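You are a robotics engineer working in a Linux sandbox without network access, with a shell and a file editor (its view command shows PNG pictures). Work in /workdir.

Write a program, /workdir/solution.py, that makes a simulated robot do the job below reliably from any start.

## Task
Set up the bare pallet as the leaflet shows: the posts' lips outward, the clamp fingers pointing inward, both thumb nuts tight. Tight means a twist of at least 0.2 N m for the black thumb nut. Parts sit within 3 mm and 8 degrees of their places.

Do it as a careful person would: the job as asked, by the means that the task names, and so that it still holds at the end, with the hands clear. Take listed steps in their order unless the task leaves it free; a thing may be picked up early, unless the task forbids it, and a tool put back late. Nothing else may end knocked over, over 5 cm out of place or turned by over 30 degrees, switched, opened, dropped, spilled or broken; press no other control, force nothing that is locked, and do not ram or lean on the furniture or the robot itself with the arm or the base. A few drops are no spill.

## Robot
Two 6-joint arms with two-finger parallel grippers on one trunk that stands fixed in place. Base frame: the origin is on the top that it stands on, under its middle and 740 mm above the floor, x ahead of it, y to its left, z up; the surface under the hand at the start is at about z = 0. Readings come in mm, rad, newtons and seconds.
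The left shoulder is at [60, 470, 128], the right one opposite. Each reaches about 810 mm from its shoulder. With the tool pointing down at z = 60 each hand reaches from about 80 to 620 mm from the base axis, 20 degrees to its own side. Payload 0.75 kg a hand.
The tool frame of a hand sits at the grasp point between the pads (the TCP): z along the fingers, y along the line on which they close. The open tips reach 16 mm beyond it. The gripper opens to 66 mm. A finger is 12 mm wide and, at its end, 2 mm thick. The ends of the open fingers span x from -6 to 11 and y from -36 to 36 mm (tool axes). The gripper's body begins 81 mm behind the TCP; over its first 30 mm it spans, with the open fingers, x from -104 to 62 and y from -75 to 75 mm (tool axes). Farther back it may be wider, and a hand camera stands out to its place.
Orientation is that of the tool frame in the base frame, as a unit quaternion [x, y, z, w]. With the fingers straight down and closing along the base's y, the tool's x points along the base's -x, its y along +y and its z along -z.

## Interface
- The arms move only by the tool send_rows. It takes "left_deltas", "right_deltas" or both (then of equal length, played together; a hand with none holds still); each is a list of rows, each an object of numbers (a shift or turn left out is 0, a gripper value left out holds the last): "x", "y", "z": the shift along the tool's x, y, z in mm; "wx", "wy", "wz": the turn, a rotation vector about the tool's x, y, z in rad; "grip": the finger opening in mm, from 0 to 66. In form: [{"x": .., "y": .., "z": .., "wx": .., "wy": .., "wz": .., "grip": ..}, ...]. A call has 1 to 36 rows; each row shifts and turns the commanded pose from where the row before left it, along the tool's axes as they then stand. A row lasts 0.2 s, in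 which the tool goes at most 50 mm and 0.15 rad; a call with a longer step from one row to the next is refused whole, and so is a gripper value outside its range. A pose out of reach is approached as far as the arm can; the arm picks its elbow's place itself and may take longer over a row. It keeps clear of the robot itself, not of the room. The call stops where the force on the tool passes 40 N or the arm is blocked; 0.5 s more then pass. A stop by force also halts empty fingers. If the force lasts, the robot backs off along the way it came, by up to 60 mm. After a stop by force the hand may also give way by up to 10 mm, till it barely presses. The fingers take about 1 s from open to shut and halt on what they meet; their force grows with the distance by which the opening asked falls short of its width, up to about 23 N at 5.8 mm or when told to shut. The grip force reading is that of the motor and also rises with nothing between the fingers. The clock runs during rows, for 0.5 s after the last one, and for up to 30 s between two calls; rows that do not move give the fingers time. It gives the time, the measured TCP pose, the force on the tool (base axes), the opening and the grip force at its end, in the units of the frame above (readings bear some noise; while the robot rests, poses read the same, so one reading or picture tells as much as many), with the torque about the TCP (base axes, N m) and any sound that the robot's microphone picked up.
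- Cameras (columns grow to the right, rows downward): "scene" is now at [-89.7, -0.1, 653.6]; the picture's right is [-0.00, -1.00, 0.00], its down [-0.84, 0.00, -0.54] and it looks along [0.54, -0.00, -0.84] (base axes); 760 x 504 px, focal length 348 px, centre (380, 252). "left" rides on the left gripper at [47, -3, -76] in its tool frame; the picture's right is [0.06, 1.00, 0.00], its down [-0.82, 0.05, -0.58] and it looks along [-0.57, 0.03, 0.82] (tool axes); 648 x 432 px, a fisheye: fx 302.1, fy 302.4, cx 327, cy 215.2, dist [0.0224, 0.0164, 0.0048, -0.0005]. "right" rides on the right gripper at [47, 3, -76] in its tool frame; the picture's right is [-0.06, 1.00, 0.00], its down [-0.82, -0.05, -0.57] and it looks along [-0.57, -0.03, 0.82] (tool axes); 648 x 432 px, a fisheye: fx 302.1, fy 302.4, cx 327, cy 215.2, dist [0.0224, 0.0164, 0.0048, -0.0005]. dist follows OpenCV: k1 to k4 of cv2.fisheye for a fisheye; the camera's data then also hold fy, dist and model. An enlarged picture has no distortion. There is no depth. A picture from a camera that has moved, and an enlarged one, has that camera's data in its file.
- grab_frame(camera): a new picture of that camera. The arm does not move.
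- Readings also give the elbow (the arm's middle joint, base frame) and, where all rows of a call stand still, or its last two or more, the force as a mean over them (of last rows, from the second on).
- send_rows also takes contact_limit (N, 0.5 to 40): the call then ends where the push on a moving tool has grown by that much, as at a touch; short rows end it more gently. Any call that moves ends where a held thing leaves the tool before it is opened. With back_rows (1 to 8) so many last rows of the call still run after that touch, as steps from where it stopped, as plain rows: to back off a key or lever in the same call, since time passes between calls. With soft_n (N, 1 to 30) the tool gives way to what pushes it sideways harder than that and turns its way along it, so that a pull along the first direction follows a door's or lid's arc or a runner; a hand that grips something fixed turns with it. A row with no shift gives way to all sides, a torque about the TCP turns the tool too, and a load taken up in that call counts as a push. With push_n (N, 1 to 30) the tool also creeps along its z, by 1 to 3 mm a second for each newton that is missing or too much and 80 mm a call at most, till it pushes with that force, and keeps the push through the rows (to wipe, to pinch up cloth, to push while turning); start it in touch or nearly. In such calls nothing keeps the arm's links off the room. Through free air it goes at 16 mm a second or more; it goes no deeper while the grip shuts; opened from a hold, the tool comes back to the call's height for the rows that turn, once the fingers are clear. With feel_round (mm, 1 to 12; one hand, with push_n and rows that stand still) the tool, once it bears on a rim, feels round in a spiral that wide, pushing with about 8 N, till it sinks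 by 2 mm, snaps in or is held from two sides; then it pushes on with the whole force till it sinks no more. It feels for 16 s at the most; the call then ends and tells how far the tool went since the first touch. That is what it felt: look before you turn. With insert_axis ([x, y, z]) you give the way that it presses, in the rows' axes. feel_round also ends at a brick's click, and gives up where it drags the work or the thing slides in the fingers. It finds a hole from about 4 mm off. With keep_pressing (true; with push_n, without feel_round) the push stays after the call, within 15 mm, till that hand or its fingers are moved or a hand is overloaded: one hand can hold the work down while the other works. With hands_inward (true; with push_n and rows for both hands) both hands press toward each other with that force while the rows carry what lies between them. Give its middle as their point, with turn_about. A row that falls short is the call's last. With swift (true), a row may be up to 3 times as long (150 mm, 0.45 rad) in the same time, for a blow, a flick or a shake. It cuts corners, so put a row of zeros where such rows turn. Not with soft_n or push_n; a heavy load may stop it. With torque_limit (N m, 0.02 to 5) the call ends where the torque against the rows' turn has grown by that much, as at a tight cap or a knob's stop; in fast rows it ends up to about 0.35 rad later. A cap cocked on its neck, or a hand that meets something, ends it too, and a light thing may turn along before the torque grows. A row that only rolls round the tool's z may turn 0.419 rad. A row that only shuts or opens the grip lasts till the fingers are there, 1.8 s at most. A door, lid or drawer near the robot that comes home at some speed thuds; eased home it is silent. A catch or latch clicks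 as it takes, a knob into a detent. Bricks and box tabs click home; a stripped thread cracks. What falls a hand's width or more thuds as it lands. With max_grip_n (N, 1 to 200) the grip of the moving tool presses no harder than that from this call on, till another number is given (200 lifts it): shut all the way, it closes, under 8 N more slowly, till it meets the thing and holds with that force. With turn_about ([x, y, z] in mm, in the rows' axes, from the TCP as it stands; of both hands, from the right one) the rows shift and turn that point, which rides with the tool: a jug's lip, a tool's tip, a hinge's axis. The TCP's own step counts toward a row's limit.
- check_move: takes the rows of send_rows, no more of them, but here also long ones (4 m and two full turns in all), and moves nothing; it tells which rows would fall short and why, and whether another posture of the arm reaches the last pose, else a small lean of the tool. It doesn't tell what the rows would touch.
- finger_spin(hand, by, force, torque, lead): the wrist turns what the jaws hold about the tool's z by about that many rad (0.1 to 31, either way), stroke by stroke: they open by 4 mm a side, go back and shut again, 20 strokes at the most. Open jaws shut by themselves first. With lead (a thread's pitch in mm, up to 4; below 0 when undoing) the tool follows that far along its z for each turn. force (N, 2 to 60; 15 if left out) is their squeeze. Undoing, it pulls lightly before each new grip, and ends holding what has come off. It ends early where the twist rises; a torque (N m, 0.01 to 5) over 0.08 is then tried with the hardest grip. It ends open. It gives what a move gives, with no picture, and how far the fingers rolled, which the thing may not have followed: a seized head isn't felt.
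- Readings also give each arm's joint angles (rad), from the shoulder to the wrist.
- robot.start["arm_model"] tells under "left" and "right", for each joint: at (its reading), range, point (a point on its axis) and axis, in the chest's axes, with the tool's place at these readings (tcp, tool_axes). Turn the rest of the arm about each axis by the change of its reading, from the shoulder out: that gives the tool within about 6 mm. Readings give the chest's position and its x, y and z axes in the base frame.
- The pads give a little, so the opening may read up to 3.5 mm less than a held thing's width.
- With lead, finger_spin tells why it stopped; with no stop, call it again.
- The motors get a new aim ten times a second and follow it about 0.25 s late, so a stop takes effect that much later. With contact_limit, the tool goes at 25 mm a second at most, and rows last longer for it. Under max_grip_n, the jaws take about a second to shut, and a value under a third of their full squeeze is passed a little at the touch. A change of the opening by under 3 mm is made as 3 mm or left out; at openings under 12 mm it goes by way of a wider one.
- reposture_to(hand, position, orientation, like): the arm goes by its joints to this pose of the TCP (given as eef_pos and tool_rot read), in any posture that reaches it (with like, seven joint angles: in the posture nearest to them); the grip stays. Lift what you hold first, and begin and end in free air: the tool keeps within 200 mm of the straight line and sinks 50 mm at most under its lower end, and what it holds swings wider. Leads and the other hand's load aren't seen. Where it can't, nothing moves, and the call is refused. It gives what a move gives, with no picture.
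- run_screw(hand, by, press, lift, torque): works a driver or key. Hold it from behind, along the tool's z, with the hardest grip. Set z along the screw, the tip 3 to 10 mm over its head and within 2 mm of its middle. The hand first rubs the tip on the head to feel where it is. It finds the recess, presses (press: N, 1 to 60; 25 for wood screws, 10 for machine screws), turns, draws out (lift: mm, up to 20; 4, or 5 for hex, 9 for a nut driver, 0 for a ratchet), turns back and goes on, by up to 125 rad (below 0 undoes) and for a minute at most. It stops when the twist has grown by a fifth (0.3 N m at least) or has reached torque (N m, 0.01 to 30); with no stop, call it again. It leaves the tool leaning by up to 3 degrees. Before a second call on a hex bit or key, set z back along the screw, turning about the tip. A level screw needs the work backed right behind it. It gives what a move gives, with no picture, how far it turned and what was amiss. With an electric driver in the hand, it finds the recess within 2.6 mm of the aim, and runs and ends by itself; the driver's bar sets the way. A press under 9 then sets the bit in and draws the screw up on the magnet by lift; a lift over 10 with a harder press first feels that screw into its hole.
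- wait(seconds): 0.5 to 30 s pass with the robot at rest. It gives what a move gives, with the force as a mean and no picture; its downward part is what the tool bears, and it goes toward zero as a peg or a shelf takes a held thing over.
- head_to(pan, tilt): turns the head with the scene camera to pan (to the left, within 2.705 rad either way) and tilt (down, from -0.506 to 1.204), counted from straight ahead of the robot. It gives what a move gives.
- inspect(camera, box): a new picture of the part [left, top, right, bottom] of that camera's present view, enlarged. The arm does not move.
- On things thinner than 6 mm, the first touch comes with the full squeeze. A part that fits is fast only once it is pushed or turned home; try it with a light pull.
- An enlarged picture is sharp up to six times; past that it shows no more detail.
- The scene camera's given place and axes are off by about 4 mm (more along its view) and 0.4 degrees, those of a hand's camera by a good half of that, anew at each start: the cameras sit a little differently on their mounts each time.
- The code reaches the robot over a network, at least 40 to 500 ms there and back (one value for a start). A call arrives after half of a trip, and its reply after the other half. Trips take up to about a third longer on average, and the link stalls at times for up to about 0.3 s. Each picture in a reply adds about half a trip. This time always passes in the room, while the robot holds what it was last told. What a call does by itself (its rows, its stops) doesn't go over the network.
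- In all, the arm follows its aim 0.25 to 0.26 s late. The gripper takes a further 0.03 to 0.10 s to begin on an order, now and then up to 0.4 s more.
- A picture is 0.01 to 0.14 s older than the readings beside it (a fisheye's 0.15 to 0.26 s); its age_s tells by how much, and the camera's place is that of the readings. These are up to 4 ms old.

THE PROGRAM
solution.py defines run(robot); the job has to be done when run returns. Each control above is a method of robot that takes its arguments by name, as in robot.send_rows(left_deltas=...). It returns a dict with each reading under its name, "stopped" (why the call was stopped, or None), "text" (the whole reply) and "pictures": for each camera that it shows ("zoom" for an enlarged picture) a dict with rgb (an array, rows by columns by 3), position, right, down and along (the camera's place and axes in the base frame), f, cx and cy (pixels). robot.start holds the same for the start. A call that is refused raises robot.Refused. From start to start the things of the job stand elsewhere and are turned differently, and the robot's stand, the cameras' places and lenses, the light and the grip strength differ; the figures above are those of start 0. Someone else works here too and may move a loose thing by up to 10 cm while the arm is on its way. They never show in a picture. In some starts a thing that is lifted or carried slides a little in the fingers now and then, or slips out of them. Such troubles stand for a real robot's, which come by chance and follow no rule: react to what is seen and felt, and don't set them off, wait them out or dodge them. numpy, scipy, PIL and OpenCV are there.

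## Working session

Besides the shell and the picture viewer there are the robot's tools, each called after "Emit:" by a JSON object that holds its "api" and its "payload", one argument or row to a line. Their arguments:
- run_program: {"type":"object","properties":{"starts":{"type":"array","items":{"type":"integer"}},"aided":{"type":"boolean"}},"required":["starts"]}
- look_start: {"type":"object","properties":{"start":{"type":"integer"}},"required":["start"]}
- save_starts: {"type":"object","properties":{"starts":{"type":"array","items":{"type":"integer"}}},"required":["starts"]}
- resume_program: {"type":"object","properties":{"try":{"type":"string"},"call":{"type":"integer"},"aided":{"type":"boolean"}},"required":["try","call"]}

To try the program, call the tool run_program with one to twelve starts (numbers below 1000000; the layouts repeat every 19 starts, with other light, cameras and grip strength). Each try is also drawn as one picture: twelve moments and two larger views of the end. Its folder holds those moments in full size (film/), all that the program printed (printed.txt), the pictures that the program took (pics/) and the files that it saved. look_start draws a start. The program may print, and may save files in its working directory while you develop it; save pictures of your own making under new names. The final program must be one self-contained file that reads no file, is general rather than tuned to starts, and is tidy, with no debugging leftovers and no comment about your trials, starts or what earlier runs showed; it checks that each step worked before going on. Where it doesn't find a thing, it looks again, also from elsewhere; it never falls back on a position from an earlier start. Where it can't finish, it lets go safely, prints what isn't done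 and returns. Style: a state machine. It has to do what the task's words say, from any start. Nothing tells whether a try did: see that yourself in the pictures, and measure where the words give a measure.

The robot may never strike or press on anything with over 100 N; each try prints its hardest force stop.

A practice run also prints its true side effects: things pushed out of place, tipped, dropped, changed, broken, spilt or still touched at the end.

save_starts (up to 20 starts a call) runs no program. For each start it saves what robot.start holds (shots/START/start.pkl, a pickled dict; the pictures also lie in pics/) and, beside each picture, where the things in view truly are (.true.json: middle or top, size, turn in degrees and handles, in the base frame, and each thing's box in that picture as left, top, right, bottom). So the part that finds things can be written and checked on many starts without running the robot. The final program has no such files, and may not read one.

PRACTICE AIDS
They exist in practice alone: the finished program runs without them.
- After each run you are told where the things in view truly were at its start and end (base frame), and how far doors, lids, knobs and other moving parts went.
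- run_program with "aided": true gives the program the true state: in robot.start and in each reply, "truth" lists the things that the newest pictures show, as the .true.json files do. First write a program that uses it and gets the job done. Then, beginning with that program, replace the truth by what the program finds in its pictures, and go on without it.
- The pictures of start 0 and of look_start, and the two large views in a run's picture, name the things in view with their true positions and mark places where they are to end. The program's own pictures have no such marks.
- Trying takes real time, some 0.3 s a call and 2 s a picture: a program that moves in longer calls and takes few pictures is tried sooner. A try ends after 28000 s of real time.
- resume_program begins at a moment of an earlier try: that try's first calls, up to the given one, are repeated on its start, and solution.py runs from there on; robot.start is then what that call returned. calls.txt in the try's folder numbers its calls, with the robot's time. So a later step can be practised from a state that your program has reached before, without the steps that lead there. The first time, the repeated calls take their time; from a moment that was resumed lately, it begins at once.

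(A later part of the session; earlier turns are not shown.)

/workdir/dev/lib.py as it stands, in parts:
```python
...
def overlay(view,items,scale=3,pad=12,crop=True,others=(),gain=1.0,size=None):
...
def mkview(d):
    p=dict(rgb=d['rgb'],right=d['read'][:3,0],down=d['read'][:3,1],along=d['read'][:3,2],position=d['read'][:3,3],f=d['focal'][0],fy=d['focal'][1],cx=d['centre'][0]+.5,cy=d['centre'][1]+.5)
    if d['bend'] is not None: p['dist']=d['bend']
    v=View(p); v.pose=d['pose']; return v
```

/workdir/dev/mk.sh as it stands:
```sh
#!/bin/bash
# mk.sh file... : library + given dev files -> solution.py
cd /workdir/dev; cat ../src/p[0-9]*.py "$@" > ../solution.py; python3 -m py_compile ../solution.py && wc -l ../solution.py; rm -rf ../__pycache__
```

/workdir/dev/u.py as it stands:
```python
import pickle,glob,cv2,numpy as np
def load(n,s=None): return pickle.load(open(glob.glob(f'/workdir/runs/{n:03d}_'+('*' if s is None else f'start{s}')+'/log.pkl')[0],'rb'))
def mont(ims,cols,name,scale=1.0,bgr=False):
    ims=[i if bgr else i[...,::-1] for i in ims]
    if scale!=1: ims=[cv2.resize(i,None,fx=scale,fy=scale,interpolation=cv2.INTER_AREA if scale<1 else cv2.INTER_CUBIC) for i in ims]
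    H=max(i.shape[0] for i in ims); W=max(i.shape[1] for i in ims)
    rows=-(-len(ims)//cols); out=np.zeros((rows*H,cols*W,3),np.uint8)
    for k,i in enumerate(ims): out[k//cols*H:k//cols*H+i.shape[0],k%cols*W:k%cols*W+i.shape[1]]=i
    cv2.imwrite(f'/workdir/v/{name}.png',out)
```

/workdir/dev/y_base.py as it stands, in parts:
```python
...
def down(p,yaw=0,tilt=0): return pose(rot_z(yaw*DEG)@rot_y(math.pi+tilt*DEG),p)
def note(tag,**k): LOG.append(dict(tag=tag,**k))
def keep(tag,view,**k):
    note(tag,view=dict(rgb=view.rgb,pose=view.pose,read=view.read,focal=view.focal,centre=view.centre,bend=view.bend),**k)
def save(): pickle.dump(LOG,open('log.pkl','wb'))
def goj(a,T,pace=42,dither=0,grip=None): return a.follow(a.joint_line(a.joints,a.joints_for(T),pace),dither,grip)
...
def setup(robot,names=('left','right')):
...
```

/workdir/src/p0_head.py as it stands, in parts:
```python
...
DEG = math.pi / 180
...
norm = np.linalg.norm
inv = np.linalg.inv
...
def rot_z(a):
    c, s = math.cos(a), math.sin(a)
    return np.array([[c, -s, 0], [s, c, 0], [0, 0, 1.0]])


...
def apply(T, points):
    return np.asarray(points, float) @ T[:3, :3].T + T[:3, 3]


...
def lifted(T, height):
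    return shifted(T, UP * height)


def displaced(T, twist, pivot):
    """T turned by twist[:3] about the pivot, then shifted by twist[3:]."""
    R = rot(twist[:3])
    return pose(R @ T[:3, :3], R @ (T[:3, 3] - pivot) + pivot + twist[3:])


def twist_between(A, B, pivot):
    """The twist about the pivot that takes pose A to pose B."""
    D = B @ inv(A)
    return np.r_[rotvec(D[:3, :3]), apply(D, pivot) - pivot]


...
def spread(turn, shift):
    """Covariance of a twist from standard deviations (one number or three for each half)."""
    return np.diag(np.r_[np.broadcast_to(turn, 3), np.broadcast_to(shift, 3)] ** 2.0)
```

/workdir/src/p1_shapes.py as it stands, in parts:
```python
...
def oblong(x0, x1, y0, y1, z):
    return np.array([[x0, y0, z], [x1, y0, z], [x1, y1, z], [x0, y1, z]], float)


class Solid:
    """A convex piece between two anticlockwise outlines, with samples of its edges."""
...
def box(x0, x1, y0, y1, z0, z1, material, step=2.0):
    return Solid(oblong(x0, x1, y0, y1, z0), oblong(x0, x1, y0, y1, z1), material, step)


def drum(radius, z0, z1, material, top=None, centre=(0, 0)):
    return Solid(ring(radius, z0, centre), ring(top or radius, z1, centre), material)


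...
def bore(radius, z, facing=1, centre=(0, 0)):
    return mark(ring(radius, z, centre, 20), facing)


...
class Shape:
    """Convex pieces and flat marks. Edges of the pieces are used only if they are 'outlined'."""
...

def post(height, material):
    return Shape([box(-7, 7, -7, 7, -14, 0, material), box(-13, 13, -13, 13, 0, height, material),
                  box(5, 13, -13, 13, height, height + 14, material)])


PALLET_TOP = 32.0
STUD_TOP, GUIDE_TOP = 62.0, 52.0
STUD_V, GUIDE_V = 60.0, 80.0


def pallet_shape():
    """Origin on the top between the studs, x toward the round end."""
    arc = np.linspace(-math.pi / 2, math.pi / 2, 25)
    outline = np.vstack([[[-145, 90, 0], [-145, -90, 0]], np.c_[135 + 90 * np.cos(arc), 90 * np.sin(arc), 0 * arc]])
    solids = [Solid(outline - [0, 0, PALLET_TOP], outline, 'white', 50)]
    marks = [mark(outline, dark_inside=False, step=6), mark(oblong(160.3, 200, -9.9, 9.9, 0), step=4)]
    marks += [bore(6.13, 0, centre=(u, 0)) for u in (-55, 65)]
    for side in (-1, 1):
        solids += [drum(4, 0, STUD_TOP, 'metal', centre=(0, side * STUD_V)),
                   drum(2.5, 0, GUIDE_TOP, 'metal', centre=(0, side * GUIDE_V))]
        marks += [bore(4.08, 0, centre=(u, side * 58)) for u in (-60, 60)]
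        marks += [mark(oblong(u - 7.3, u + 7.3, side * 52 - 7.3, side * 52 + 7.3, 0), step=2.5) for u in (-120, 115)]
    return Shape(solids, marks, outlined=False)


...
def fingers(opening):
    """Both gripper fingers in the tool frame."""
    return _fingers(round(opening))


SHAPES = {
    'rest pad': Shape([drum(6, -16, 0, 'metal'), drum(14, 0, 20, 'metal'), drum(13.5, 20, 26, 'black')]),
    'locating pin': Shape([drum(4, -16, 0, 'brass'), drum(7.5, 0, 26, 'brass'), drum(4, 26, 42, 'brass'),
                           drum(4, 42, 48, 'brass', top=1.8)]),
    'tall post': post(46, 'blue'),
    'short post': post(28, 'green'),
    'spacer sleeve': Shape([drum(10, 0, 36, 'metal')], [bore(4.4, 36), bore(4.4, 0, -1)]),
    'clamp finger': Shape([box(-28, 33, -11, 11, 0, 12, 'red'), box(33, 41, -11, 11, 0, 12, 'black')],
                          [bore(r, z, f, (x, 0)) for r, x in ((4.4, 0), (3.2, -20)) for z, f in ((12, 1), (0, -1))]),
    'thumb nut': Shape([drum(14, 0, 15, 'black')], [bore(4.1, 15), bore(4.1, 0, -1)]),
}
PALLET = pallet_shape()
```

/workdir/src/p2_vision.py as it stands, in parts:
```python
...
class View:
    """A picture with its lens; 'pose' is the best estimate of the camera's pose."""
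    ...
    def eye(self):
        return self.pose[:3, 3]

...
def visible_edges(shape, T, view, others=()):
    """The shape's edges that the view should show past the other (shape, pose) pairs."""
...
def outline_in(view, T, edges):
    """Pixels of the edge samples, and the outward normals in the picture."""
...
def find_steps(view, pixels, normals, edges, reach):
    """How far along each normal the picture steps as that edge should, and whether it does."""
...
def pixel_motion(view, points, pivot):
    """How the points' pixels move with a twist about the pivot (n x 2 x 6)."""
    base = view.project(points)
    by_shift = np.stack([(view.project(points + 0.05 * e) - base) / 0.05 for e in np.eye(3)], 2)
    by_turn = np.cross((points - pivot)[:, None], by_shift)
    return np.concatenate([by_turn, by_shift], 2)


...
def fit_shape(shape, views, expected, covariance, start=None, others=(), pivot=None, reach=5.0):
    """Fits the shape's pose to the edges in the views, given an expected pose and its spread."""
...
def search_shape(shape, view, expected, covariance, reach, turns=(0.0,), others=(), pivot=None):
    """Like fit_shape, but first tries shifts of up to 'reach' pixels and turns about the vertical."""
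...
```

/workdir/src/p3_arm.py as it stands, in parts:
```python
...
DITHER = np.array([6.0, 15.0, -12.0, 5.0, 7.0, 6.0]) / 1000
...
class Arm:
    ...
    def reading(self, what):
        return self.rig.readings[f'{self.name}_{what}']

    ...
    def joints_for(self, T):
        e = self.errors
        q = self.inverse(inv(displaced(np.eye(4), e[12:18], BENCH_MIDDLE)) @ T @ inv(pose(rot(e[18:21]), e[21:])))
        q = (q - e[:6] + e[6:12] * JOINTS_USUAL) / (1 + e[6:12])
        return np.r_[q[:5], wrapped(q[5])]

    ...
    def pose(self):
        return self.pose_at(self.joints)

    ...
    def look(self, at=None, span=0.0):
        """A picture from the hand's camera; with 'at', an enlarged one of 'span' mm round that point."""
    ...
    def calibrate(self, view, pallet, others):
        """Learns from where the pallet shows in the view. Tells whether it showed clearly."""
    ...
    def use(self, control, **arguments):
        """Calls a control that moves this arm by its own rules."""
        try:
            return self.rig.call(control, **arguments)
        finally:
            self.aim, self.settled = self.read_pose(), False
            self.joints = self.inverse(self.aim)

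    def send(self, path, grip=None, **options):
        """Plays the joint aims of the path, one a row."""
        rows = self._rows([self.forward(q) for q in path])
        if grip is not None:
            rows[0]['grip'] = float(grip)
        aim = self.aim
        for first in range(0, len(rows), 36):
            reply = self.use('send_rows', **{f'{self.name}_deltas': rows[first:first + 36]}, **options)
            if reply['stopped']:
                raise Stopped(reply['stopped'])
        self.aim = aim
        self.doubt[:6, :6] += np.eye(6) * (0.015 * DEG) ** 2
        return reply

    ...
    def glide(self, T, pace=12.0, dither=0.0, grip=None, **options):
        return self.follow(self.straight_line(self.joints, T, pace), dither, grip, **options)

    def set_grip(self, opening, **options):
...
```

View /workdir/v/a.png

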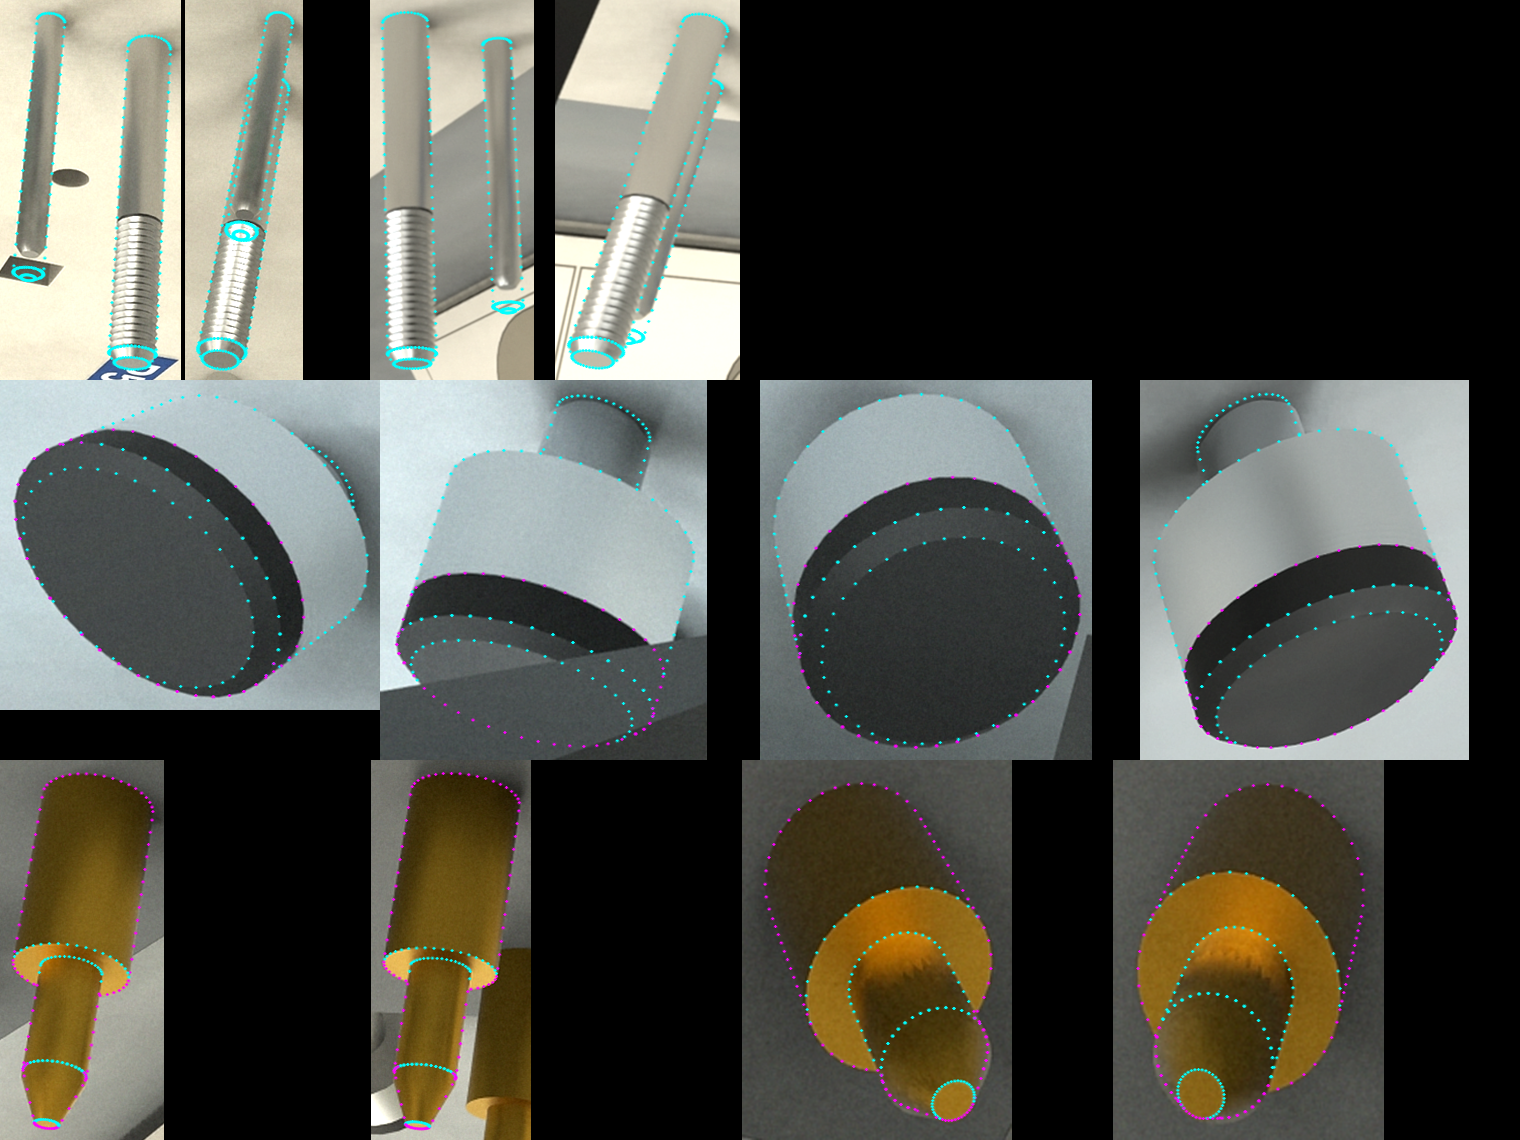

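```bash
cd /workdir/src; python3 - <<'EOF'
p='p1_shapes.py'; s=open(p).read()
a=s.index("def post("); b=s.index("def pallet_shape")
s=s[:a]+'''def post(height, material):
    return Shape([Solid(oblong(-5, 5, -5, 5, -16), oblong(-7, 7, -7, 7, -14), material),
                  box(-7, 7, -7, 7, -14, 0, material), box(-12.95, 12.95, -12.95, 12.95, 0, height, material),
                  box(4.1, 12.95, -12.95, 12.95, height, height + 13.9, material)])


PALLET_TOP = 32.0
STUD_TOP, GUIDE_TOP = 62.0, 47.0
STUD_U, STUD_V, GUIDE_V = 5.0, 60.0, 79.0


'''+s[b:]
s=s.replace("centre=(0, side * STUD_V)","centre=(STUD_U, side * STUD_V)").replace("centre=(0, side * GUIDE_V)","centre=(STUD_U, side * GUIDE_V)").replace("Origin on the top between the studs, x","Origin on the top's middle line, x")
a=s.index("SHAPES = {"); b=s.index("PALLET = pallet_shape()")
s=s[:a]+'''SHAPES = {
    'rest pad': Shape([drum(4.8, -16, -14.5, 'metal', top=6), drum(6, -14.5, 0, 'metal'), drum(14, 0, 18, 'metal'),
                       drum(14, 18, 24, 'black'), drum(14, 24, 26, 'black', top=12)]),
    'locating pin': Shape([drum(4, -16, 0, 'brass'), drum(7.5, 0, 26, 'brass'), drum(4, 26, 41, 'brass'),
                           drum(4, 41, 48, 'brass', top=1.5)]),
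    'tall post': post(44, 'blue'),
    'short post': post(26, 'green'),
    'spacer sleeve': Shape([drum(10, 0, 36, 'metal')], [bore(4.55, 36), bore(4.55, 0, -1)]),
    'clamp finger': Shape([box(-26.85, 32, -10.85, 10.85, 0, 12, 'red'), box(32, 41.5, -10.5, 10.5, 0.6, 11.4, 'black')],
                          [bore(r, z, f, (x, 0)) for r, x in ((4.93, 0), (3.5, -19)) for z, f in ((12, 1), (0, -1))]),
    'thumb nut': Shape([drum(8, 0, 3, 'black'), drum(13.9, 3, 15, 'black')], [bore(4.37, 15), bore(4.37, 0, -1)]),
}
'''+s[b:]
open(p,'w').write(s)
EOF
cd ../dev; cat >> y_base.py <<'EOF'
NAME={'tall corner post':'tall post','short corner post':'short post','black thumb nut':'thumb nut'}
def truth_pose(t):
    k=NAME.get(t['name'],t['name']); sh=SHAPES[k]; R=rot_z((t['yaw']+(180 if 'post' in k else 270 if 'finger' in k else 0))*DEG)
    return pose(R,np.array(t['centre'])-R@sh.middle)
def find(truth,k): return [truth_pose(t) for t in truth if NAME.get(t['name'],t['name'])==k and not t['tilt']]
def see(a,sh,T,cov,reach=14,tag='see'):
    v=a.look(apply(T,sh.middle),2.6*sh.radius); f=search_shape(sh,v,T,cov,reach); f=fit_shape(sh,[v],T,cov,f.pose,reach=8); keep(tag,v,T=f.pose,shape=[k for k in SHAPES if SHAPES[k] is sh][0],hand=a.pose,opening=a.opening); return f
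def d6(A,B,pivot=None):
    t=twist_between(A,B,A[:3,3] if pivot is None else pivot); return np.r_[t[3:],t[:3]/DEG]
def pick(a,k,T,G,W):
    """G: part pose -> hand pose"""
    sh=SHAPES[k]; cov=spread([.3*DEG,.3*DEG,4*DEG],[3,3,1])
    goj(a,lifted(G(T),90),grip=66); a.glide(lifted(G(T),45),20)
    f=see(a,sh,T,cov,25); print(' hover',d6(T,f.pose),round(f.share,2)); T=f.pose
    a.glide(G(T),12,dither=2); f=see(a,sh,T,cov); print(' at',d6(T,f.pose),round(f.share,2),'off',d6(G(f.pose),a.pose)); T=f.pose
    if norm(d6(G(T),a.pose)[:3])>1: a.glide(G(T),dither=1.4); f=see(a,sh,T,cov); T=f.pose; print(' again off',d6(G(T),a.pose))
    H=inv(a.pose)@T
    r=a.set_grip(0); print(' grip',a.opening,a.reading('finger_force'),r['stopped'])
    a.glide(lifted(a.pose,30),6); a.glide(lifted(a.pose,70),20)
    f=see(a,sh,a.pose@H,spread(3*DEG,2),20,'held'); H2=inv(a.pose)@f.pose; print(' held',d6(H,H2),round(f.share,2),a.opening,'H',H2[:3,3])
    return H2
def align(a,k,H,goal,W,others=(),tries=4):
    sh=SHAPES[k]; tip=[0,0,sh.corners[:,2].min()]
    goj(a,lifted(goal@inv(H),75)); a.calibrate(a.look(),W,others)
    a.glide(goal@inv(H),14,dither=2)
    for i in range(tries):
        f=see(a,sh,a.pose@H,spread(1.5*DEG,1),8,'align'); H=inv(a.pose)@f.pose
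        v=a.look(); b=a.pose; ok=a.calibrate(v,W,[*others,(sh,a.pose@H)]); keep('pallet',v,W=W)
        e=d6(goal,a.pose@H,apply(goal,tip)); print(' align',ok,d6(b,a.pose)[:3],'err',e,round(f.share,2))
        if norm(e[:2])<.45 or i==tries-1: break
        a.glide(goal@inv(H),dither=1.5)
    return H
EOF
cat > e5.py <<'EOF'
def run(robot):
  try:
    rig,W,truth=setup(robot,('left',)); a=rig.arms[0]; others=[]
    def radial(p,z): 
        d=p[:2]-a.shoulder[:2]; return math.degrees(math.atan2(d[1],d[0]))
    for k,(u,v),z,lip in(('rest pad',(-55,0),20,0),('locating pin',(-60,-58),22,0),('tall post',(-120,-52),30,180),('tall post',(-120,52),30,180)):
        C=sorted(find(truth,k),key=lambda T:abs(norm(T[:2,3]-a.shoulder[:2])-400)); T=C[v>0]; print(k,T[:3,3])
        if norm(T[:2,3]-a.shoulder[:2])>575: continue
        goal=W@pose(rot_z(lip*DEG),(u,v,0))
        if 'post' in k:
            n=min(range(4),key=lambda n:max(abs(a.joints_for(X@pose(rot_z(n*math.pi/2))@down((0,0,z)))[5]) for X in(T,goal)))
            G=lambda T:down((0,0,0),math.degrees(math.atan2(T[1,0],T[0,0]))+90*n)@pose(None,(-4,0,0))+pose(np.zeros((3,3)),T[:3,3]+[0,0,z])-np.diag([0,0,0,1])
        else:
            yaw=radial(T[:3,3],0); G=lambda T:down(T[:3,3]+[0,0,z],yaw)@pose(None,(-4,0,0))
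        H=pick(a,k,T,G,W)
        if 'post' not in k: goal=pose(rot_z(-80*DEG)@inv(rot_z(math.atan2(-H[1,0]*-1,-H[0,0]))),goal[:3,3]); hand=goal@inv(H); goal=displaced(goal,np.r_[0,0,-80*DEG-math.atan2(-hand[1,0],-hand[0,0]),0,0,0],goal[:3,3])
        H=align(a,k,H,lifted(goal,20),W,others)
        t0=rig.readings['time_s']
        r=a.use('send_rows',left_deltas=[{}]*10,push_n=8,feel_round=3); print(r['text'][:330].replace('\n','|'),'...',r['text'][-200:].replace('\n','|'),r['stopped'],rig.readings['time_s']-t0)
        print(' after',d6(goal,a.pose@H)); f=see(a,SHAPES[k],a.pose@H,spread(3*DEG,2),20,'in'); print(' seen',d6(goal,f.pose),round(f.share,2),'slip',d6(H,inv(a.pose)@f.pose))
        b=a.pose; a.set_grip(50); print(' opened',d6(b,a.pose)); b=lifted(a.pose,60); a.glide(b,15,dither=2); print(' up',d6(b,a.pose))
        f=see(a,SHAPES[k],goal,spread(3*DEG,2),20,'check'); print(' check',d6(goal,f.pose),round(f.share,2)); others.append((SHAPES[k],goal))
        a.glide(lifted(a.pose,40),20)
  finally: save()
EOF
./mk.sh y_base.py e5.py
```

```text
864 ../solution.py
```

Emit:
{"api": "run_program", "payload": {
  "starts": [13],
  "aided": true
}}

```text
start 13: the program ran to its end; ended at 240 s after 135 calls; force stops 0; side effects: none; picture: runs/010_start13/film.png
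truly, at the start (base frame, mm): tall corner post middle [477.0, 405.0, 37.0], turned 39.0 degrees; tall corner post middle [561.0, 357.0, 37.0], turned 163.0 degrees; short corner post middle [52.0, 177.0, 28.0], turned -1.0 degrees; short corner post middle [608.0, 256.0, 28.0], turned 40.0 degrees; rest pad middle [264.0, 136.0, 21.0], turned 178.0 degrees; locating pin middle [331.0, 336.0, 38.0], turned -90.0 degrees; rest pad middle [204.0, 368.0, 21.0], turned -133.0 degrees; locating pin middle [331.0, 274.0, 38.0], turned -90.0 degrees; spacer sleeve middle [163.0, 141.0, 18.0], turned -18.0 degrees; clamp finger middle [419.0, -432.0, 6.0], turned 80.0 degrees; spacer sleeve middle [231.0, -198.0, 18.0], turned 82.0 degrees; clamp finger middle [423.0, -264.0, 6.0], turned -34.0 degrees; black thumb nut middle [522.0, -152.0, 8.0], turned -172.0 degrees; black thumb nut middle [154.0, -332.0, 8.0], turned -153.0 degrees; bare pallet middle [390.0, 10.0, 47.0], turned -90.0 degrees; pin block middle [300.0, 305.0, 11.0], turned -90.0 degrees
truly, at the end (base frame, mm): tall corner post middle [338.0, 170.0, 53.0], turned -90.0 degrees; tall corner post middle [442.0, 170.0, 53.0], turned -90.0 degrees; short corner post middle [52.0, 177.0, 28.0], turned -1.0 degrees; short corner post middle [608.0, 256.0, 28.0], turned 40.0 degrees; rest pad middle [390.0, 105.0, 37.0], turned 157.0 degrees; locating pin middle [331.0, 336.0, 38.0], turned -90.0 degrees; rest pad middle [204.0, 368.0, 21.0], turned -133.0 degrees; locating pin middle [332.0, 110.0, 48.0], turned -135.0 degrees; spacer sleeve middle [163.0, 141.0, 18.0], turned -18.0 degrees; clamp finger middle [419.0, -432.0, 6.0], turned 80.0 degrees; spacer sleeve middle [231.0, -198.0, 18.0],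 turned 82.0 degrees; clamp finger middle [423.0, -264.0, 6.0], turned -34.0 degrees; black thumb nut middle [522.0, -152.0, 8.0], turned -172.0 degrees; black thumb nut middle [154.0, -332.0, 8.0], turned -153.0 degrees; post block middle [455.0, 305.0, 11.0], turned -90.0 degrees; bare pallet middle [390.0, 10.0, 47.0], turned -90.0 degrees
60.3, 64.8]|left_tool_rot: [0.717, 0.696, -0.014, 0.007]|left_contact_force: [-1.2, 1.6, 1.5]|left_mean force: [-0.15, -0.43, 7.35]|left_wrist_torque: [-0.06, -0.04, 0.0]|left_opening: 25.2|left_finger_force: 25.5|left_joint angles: [0.826, 0.297, 0.0, 1.733, 0.028, 1.096, -0.789]|left_elbow: ... 0, 0.0], [0.0, 1.0, 0.0], [0.0, 0.0, 1.0]]|head pan, tilt: [-0.168, 1.175]|stopped in row 10 (left hand): it sank and bears again, or is held from two sides; the commanded pose is now the measured one stopped in row 10 (left hand): it sank and bears again, or is held from two sides; the commanded pose is now the measured one 10.900000000000006
 after [ 1.22 -1.3  -1.28 -1.18 -0.34 -0.36]
 seen [ 0.26 -1.63 -0.95  0.25  0.61  0.19] 0.93 slip [ 0.54 -0.35 -0.35  0.83  1.48 -0.56]
 opened [ 0.94  0.36  0.11 -0.21 -0.32 -0.01]
 up [-0.79  0.47 -2.92  0.33  0.26  0.02]
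 check [ 0.71 -0.45 -1.7   0.24 -0.06  0.1 ] 0.95
tall post [561.   357.    16.05]
 hover [-2.92  3.02 -4.85  0.29  0.06  0.25] 0.99
 at [-0.46 -1.24  1.8   0.25  0.19 -0.33] 1.0 off [-1.1  -2.03 -5.68 -0.69  0.7   0.27]
 again off [-0.62  0.48 -2.08  0.17  0.48  0.11]
 grip 25.2 24.6 None
 held [-0.46 -0.93  0.42  0.41  0.04 -0.03] 0.98 25.2 H [ 3.26  0.06 28.33]
 align True [ 0.22 -0.93 -0.29] err [ 2.12  2.03 -2.17  0.58 -0.86  0.21] 0.99
 align True [ 0.4  -0.45 -0.08] err [ 0.6  -1.54  0.41 -0.36 -0.18 -0.23] 0.99
 align True [ 0.19 -0.13 -0.07] err [ 0.11  1.41 -0.47  0.28  0.08  0.24] 0.99
 align True [ 0.19 -0.14 -0.03] err [-0.61 -0.57 -0.02 -0.2   0.17  0.01] 1.0
time_s: 232.7|left_eef_pos: [445.3, 169.8, 61.5]|left_tool_rot: [0.021, 1.0, -0.005, 0.01]|left_contact_force: [-0.5, 1.9, -0.4]|left_mean force: [0.58, -0.46, 6.26]|left_wrist_torque: [-0.03, -0.08, -0.03]|left_opening: 25.2|left_finger_force: 25.5|left_joint angles: [0.663, 0.518, 0.0, 1.384, -0.003, 1.216, 0.621]|left_elbow:  ... 0, 0.0], [0.0, 1.0, 0.0], [0.0, 0.0, 1.0]]|head pan, tilt: [-0.168, 1.175]|stopped in row 10 (left hand): it sank and bears again, or is held from two sides; the commanded pose is now the measured one stopped in row 10 (left hand): it sank and bears again, or is held from two sides; the commanded pose is now the measured one 7.199999999999989
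 after [ 1.64 -0.33 -1.11 -0.64 -0.8  -0.27]
 seen [ 1.22 -0.37 -1.11 -0.21  0.26 -0.29] 0.95 slip [ 0.36  0.18 -0.16 -0.55  1.15 -0.01]
 opened [0.1  0.15 0.13 0.13 0.09 0.03]
 up [-0.03 -0.09 -3.8   0.11  0.3   0.18]
 check [ 1.37  0.01 -2.39 -0.26  0.14 -0.17] 0.98
```

```bash
cd /workdir/runs/010_start13; grep -v '^time_s' printed.txt | head -48; grep -o 'stopped in[^;]*;[^|]\{0,60\}' printed.txt | head; cd ../../dev; python3 -c "
from lib import *
ims=[]
for l in load(10):
    if l['tag'] in('held','in','check') or (l['tag']=='align' and prev!='pallet'):
        v=mkview(l['view']); v.blockers=[(fingers(l['opening']+2),l['hand'])]; ims.append(overlay(v,[(SHAPES[l['shape']],l['T'])],crop=False,size=380,gain=1.2))
    prev=l['tag']
mont(ims,4,'a')"
```

```text
left tips True [-2.79  2.18  1.31]
 cal True [ 2.21  1.74 -0.24  0.27 -0.25  2.7 ]
 cal True [-1.96 -2.43 -0.54 -0.17 -0.03  0.33]
 cal True [ 2.03 -1.69  0.25 -0.06 -0.1  -0.45]
 cal True [ 0.43  0.37 -0.41  0.63 -0.73 -0.46]
rest pad [264. 136.  16.]
 hover [ 0.84 -1.17 -1.82  0.    0.04  0.14] 0.96
 at [-0.44 -0.76  1.87  0.04 -0.05 -0.94] 0.97 off [-2.64 -1.18  0.93  0.03  0.03  0.18]
 again off [-2.49 -1.07  1.05 -0.11  0.08  0.16]
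 grip 26.6 25.3 None
 held [ 0.13 -2.91 -1.87  2.64  0.03  0.15] 1.0 26.6 H [ 3.76 -0.17 19.17]
 align True [1.38 0.83 0.42] err [ 6.61  1.79 -3.7   0.23 -0.43 -0.16] 1.0
 align True [0.45 0.4  0.27] err [-0.75  1.4  -4.04 -0.16 -0.24 -0.05] 1.0
 align True [0.27 0.26 0.1 ] err [ 0.3  -0.19  0.26  0.11 -0.09 -0.09] 1.0
 after [-0.1   0.37  0.76 -0.83 -1.28  0.49]
 seen [-0.47 -0.29  1.02 -1.61 -2.37  0.62] 1.0 slip [-0.13  0.13 -0.39 -1.07 -0.97 -0.08]
 opened [ 0.47  0.55  0.04  0.02 -0.13 -0.08]
 up [ 0.26  0.11 -2.94  0.39  0.07 -0.06]
 check [-0.05  0.55  0.24  0.13  0.11  0.14] 0.96
locating pin [331. 274.  22.]
 hover [-2.88  0.12 -3.33 -0.09 -0.19  0.6 ] 0.78
 at [ 0.28 -0.36  1.95  0.07  0.18 -0.68] 0.7 off [-1.17 -0.33 -0.05 -0.49 -0.14 -0.07]
 again off [ 0.37 -1.15  0.2   0.09 -0.14  0.11]
 grip 13.7 25.1 None
 held [-0.02 -0.56  0.12 -0.01  0.14  0.16] 0.6 13.7 H [ 4.98  0.11 22.31]
 align True [-0.16  0.28 -0.06] err [ 0.09  1.99 -1.91  0.38 -0.   -0.33] 0.55
 align True [-0.12 -0.04 -0.03] err [ 0.72 -0.32 -0.02 -0.47 -0.23  0.02] 0.54
 align True [0.02 0.21 0.13] err [ 0.48  0.95 -3.17  0.7   0.3  -0.15] 0.51
 align True [-0.24  0.08  0.17] err [-1.66 -0.32 -1.35 -0.04  0.12  0.43] 0.53
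 after [ 0.55 -0.39  1.06 -0.9  -0.06 -0.35]
 seen [ 0.18 -0.63  0.13  0.17  0.16 -0.26] 0.54 slip [ 0.42  0.02  0.89 -0.13  1.17 -0.07]
 opened [ 0.56  0.11 -0.17 -0.05 -0.32 -0.02]
 up [-0.04  0.86 -3.67  0.47  0.14  0.03]
 check [ 0.58  0.12  0.1   0.09 -0.01 -1.02] 0.87
tall post [477.   405.    16.05]
 hover [ 1.07  5.01  0.16 -0.01 -0.05 -0.53] 0.16
 at [-2.62 -0.94 -0.13  0.16  0.02 -0.75] 0.23 off [ 0.55 -0.81 -3.64 -1.03  0.65  0.61]
 again off [ 1.91  0.33 -1.2  -0.02  0.05 -0.26]
 grip 25.2 25.0 None
 held [ 3.94 -0.28  5.   -0.63  0.63  1.66] 0.92 25.2 H [ 9.62  0.61 33.81]
 align True [0.33 0.49 0.06] err [ 0.66  2.81 -2.05  0.94 -0.29 -0.26] 0.92
 align True [-0.02  0.23  0.24] err [ 0.95 -1.9  -0.48 -0.2  -0.18  0.25] 0.96
 align True [-0.01  0.02  0.11] err [-2.04  1.96 -0.1   0.31  0.23 -0.28] 0.96
 align True [0.25 0.02 0.05] err [ 0.63 -0.67  1.29 -0.28 -0.    0.16] 0.94
 after [ 1.22 -1.3  -1.28 -1.18 -0.34 -0.36]
 seen [ 0.26 -1.63 -0.95  0.25  0.61  0.19] 0.93 slip [ 0.54 -0.35 -0.35  0.83  1.48 -0.56]
 opened [ 0.94  0.36  0.11 -0.21 -0.32 -0.01]
 up [-0.79  0.47 -2.92  0.33  0.26  0.02]
stopped in row 10 (left hand): it sank and bears again, or is held from two sides; the commanded pose is now the measured one stopped in row 1
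stopped in row 10 (left hand): it sank and bears again, or is held from two sides; the commanded pose is now the measured one stopped in row 1
stopped in row 10 (left hand): it sank and bears again, or is held from two sides; the commanded pose is now the measured one stopped in row 1
stopped in row 10 (left hand): it sank and bears again, or is held from two sides; the commanded pose is now the measured one stopped in row 1
```

View /workdir/v/a.png

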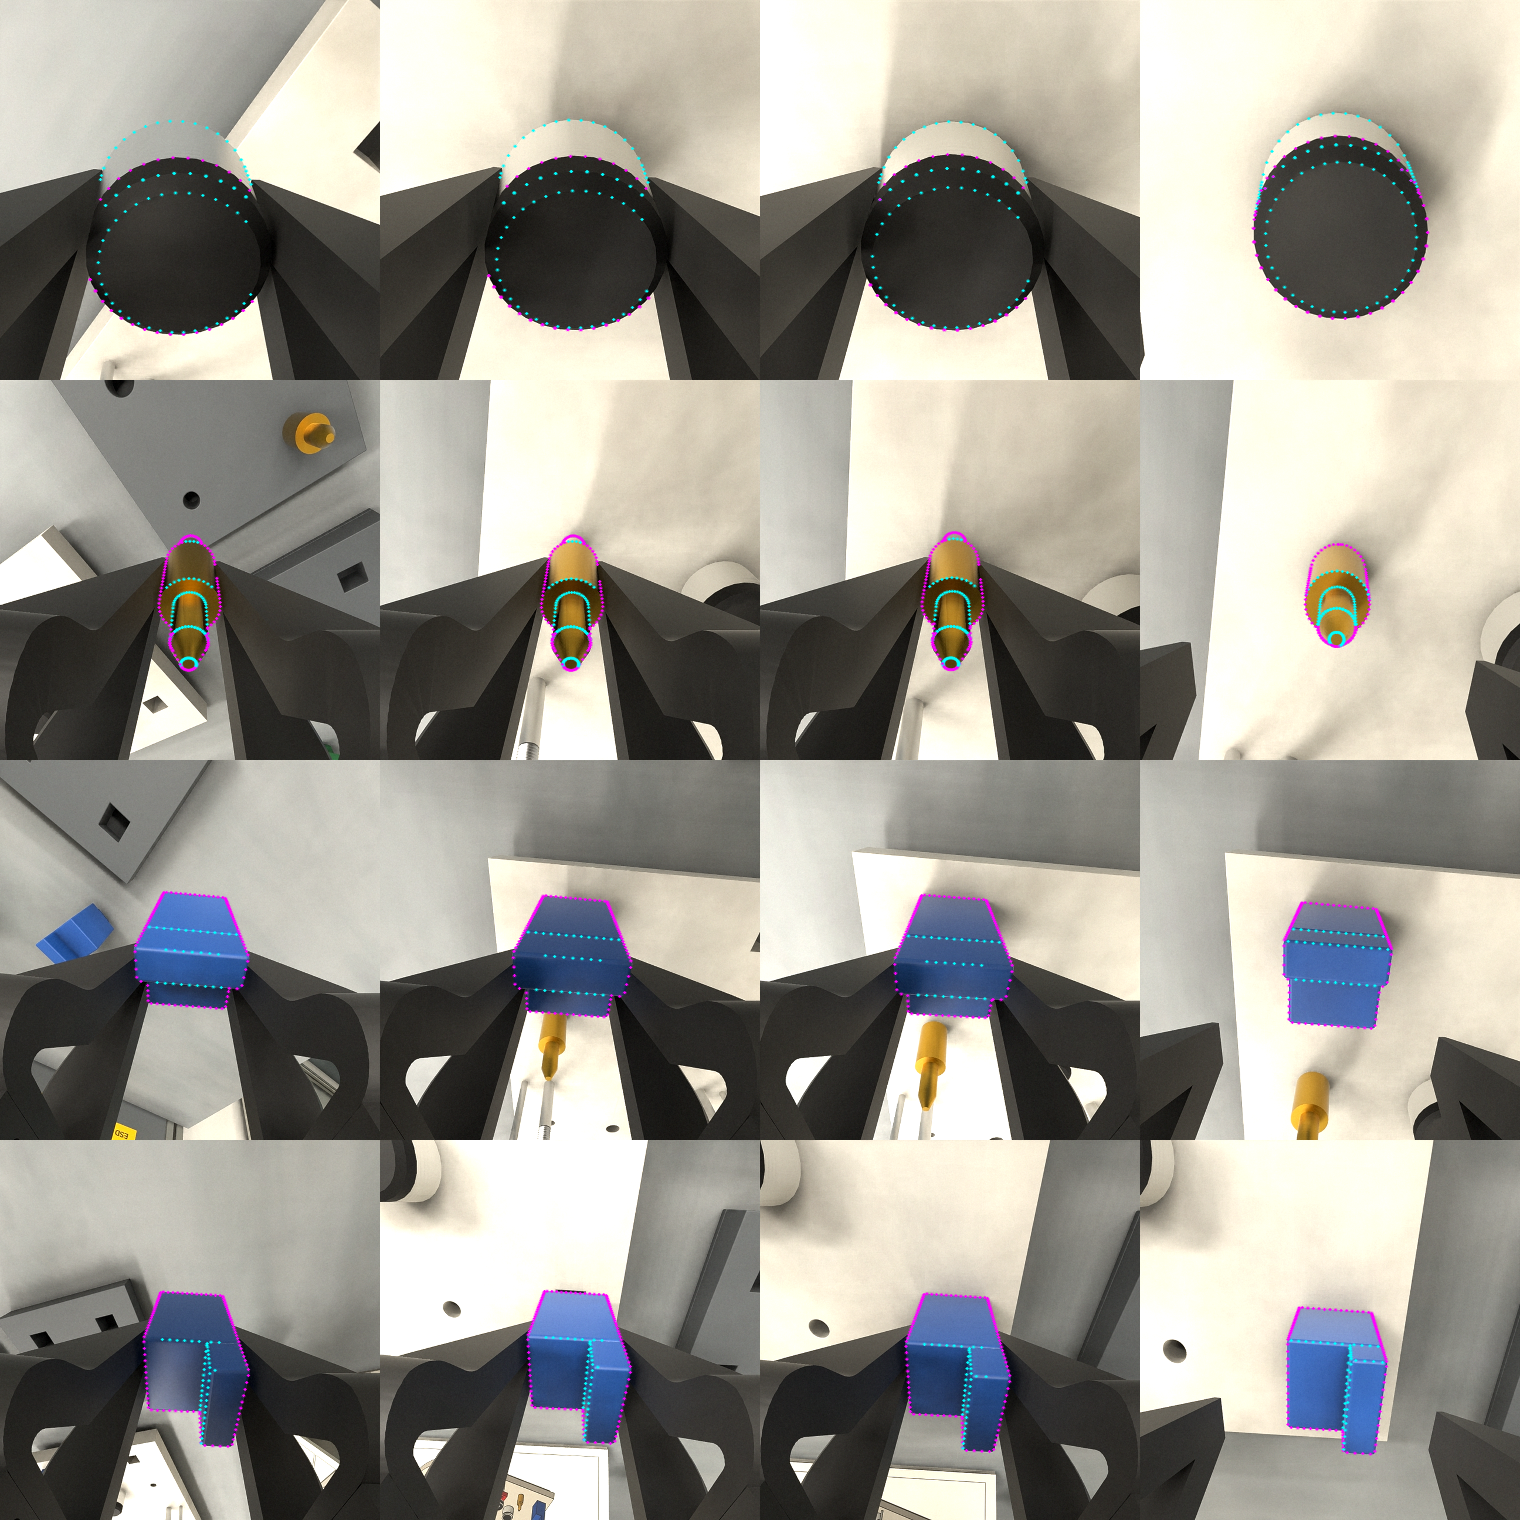

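```bash
cd /workdir/dev; python3 -c "
from lib import *
ims=[]
for l in load(10):
    if l['tag'] in('see',) and l['shape']!='rest pad':
        v=mkview(l['view']); v.blockers=[(fingers(l['opening']+2),l['hand'])]; ims.append(overlay(v,[(SHAPES[l['shape']],l['T'])],pad=70,size=380,gain=1.2))
mont(ims[:8],4,'a')"
```

```text
(no output)
```

View /workdir/v/a.png

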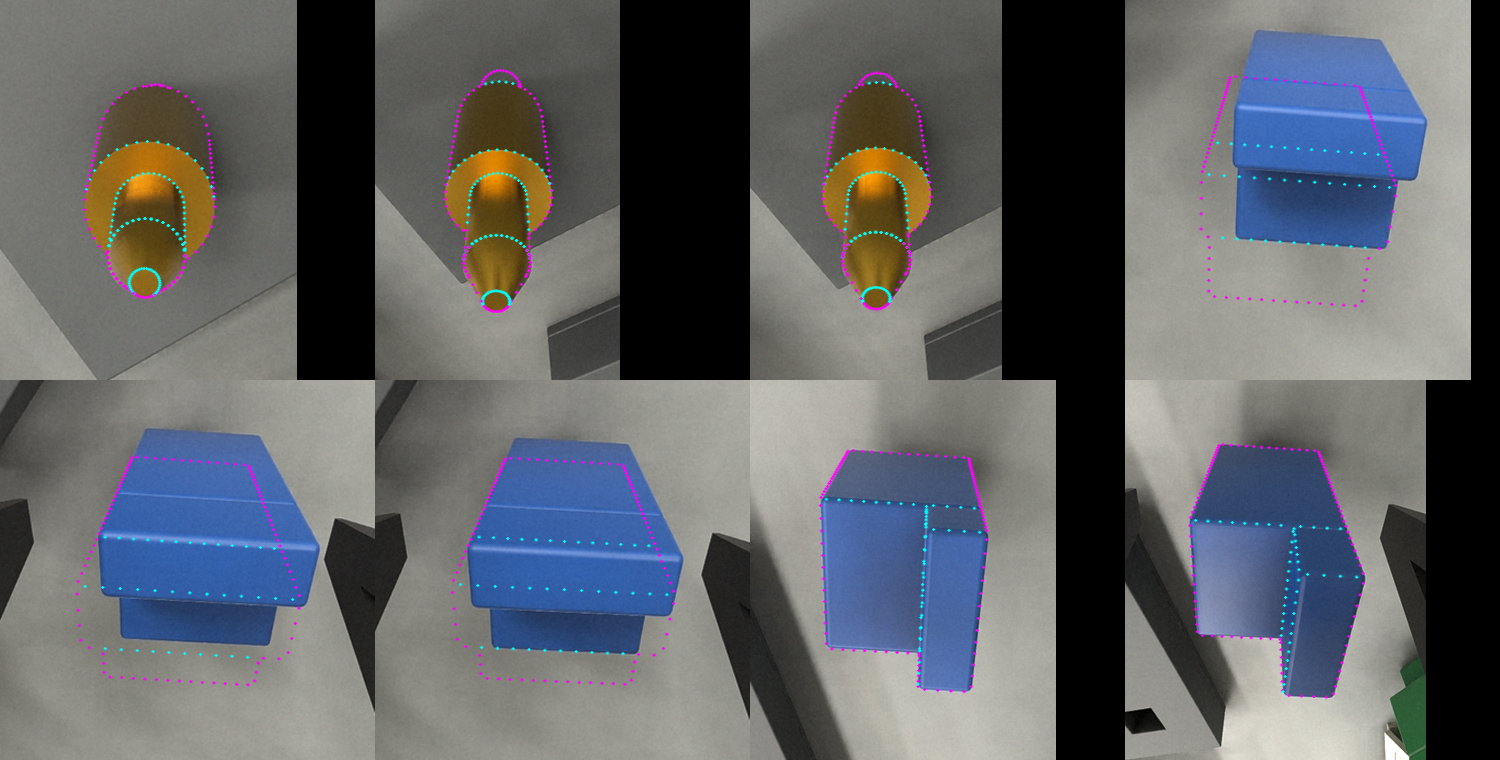

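```bash
cd /workdir/dev; cat > b3.py <<'EOF'
from lib import *
PAL={0:(390,10),6:(340,-40),10:(390,10),13:(390,10)}
for s,(px,py) in PAL.items():
  W=pose(rot_z(-np.pi/2),(px,py+40,PALLET_TOP))
  for h in('left','right'):
    A=np.eye(4)*1e-6;b=np.zeros(4)
    for l in load(6,s):
        if l['tag'] not in('cal','part') or l['cam']!=h: continue
        v=View(l['pic']); M=pose(Rotation.from_quat(l['last'][h+'_tool_rot']).as_matrix(),l['last'][h+'_eef_pos']); v.blockers=[(fingers(72),M)]; piv=M[:3,3]
        f=search_shape(PALLET,v,W,spread(3*DEG,5),30,np.arange(-6,6.1,2)*DEG,pivot=piv); f=fit_shape(PALLET,[v],W,spread(3*DEG,5),f.pose,pivot=piv,reach=8)
        if f.count<200: continue
        T=f.pose; e=visible_edges(PALLET,T,v); p,n=outline_in(v,T,e); o,st=find_steps(v,p,n,e,2); w=np.minimum(st/10,1)*(st>3.5)/(1+(o/.5)**2)
        J=np.c_[np.einsum('ni,nij->nj',n,pixel_motion(v,apply(T,e.points),piv)),((p-v.centre)*n).sum(1)/100,n,np.ones(len(n))]
        H=J.T@(J*w[:,None]); g=J.T@(w*o); S=H[6:,:6]@inv(H[:6,:6]); A+=H[6:,6:]-S@H[:6,6:]; b+=g[6:]-S@g[:6]
    print(s,h,'focal %, dcx, dcy, edge bias px',np.linalg.solve(A,b),np.sqrt(np.diag(inv(A)))*.3)
EOF
python3 b3.py
```

```text
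0 left focal %, dcx, dcy, edge bias px [ 0.14  0.89  0.54 -0.01] [0.09 0.47 0.4  0.01]
0 right focal %, dcx, dcy, edge bias px [ 0.06 -1.02  1.3   0.03] [0.11 0.53 0.48 0.01]
6 left focal %, dcx, dcy, edge bias px [-0.08  0.25  0.53  0.11] [0.09 0.45 0.42 0.01]
6 right focal %, dcx, dcy, edge bias px [-0.15  0.16  0.57  0.16] [0.09 0.61 0.4  0.01]
10 left focal %, dcx, dcy, edge bias px [0.02 0.34 0.18 0.07] [0.1  0.51 0.43 0.01]
10 right focal %, dcx, dcy, edge bias px [-0.04 -1.4   1.65  0.03] [0.09 0.47 0.42 0.01]
13 left focal %, dcx, dcy, edge bias px [-0.07  1.12  0.34  0.03] [0.1  0.52 0.43 0.01]
13 right focal %, dcx, dcy, edge bias px [ 0.24 -0.39  0.97  0.13] [0.12 0.62 0.49 0.01]
```

```bash
cd /workdir/dev; cat > e6.py <<'EOF'
def run(robot):
    rig,W,truth=setup(robot,()); rng=np.random.default_rng(0)
    def q(a): return np.delete(a.reading('joint angles'),2)
    for a in rig.arms:
        s=a.side
        for T in(down(apply(W,[-40*s,-40,90]),-70*s),down((260,260*s,130),-40*s)):
            goj(a,lifted(T,50)); a.glide(T,20); Q=[q(a)]; P=[]
            for i in range(3):
                v=a.look(); Q.append(a.joints); piv=a.pose[:3,3]
                f=search_shape(PALLET,v,W,spread(3*DEG,5),30,np.arange(-6,6.1,2)*DEG,pivot=piv); f=fit_shape(PALLET,[v],W,spread(3*DEG,5),f.pose,pivot=piv,reach=8); P.append(twist_between(f.pose,W,piv)[3:])
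            note('creep',Q=Q,P=P,arm=a.name,count=f.count)
            c=a.joints_for(T); D=np.array([1,1,-1,1,1,1])
            H=[]
            for sg in(1,-1,1,-1):
                a.send([c+D*sg*.045]*3+[c+D*sg*.03,c+D*sg*.015,c,c]); H.append(q(a)-c)
            note('hyst',H=H,arm=a.name)
            for name,amp,n,end in(('a',2,14,.4),('b',3,16,.4),('c',3,24,.4)):
                E=[]
                for sg in(1,-1,1,-1):
                    o=rng.choice([-1,1],6)*np.array([.015,.035,.03,.015,.02,.015]); a.send([c+o]*3+[c,c]+[c+DITHER*z*(-1)**k for k,z in enumerate(np.linspace(amp,end,n))]+[c]); E.append(q(a)-c)
                note('dither',E=E,name=name,arm=a.name,c=c)
            goj(a,lifted(T,50))
        goj(a,down((330,470*s,220)))
    save()
EOF
./mk.sh y_base.py e6.py
```

```text
864 ../solution.py
```

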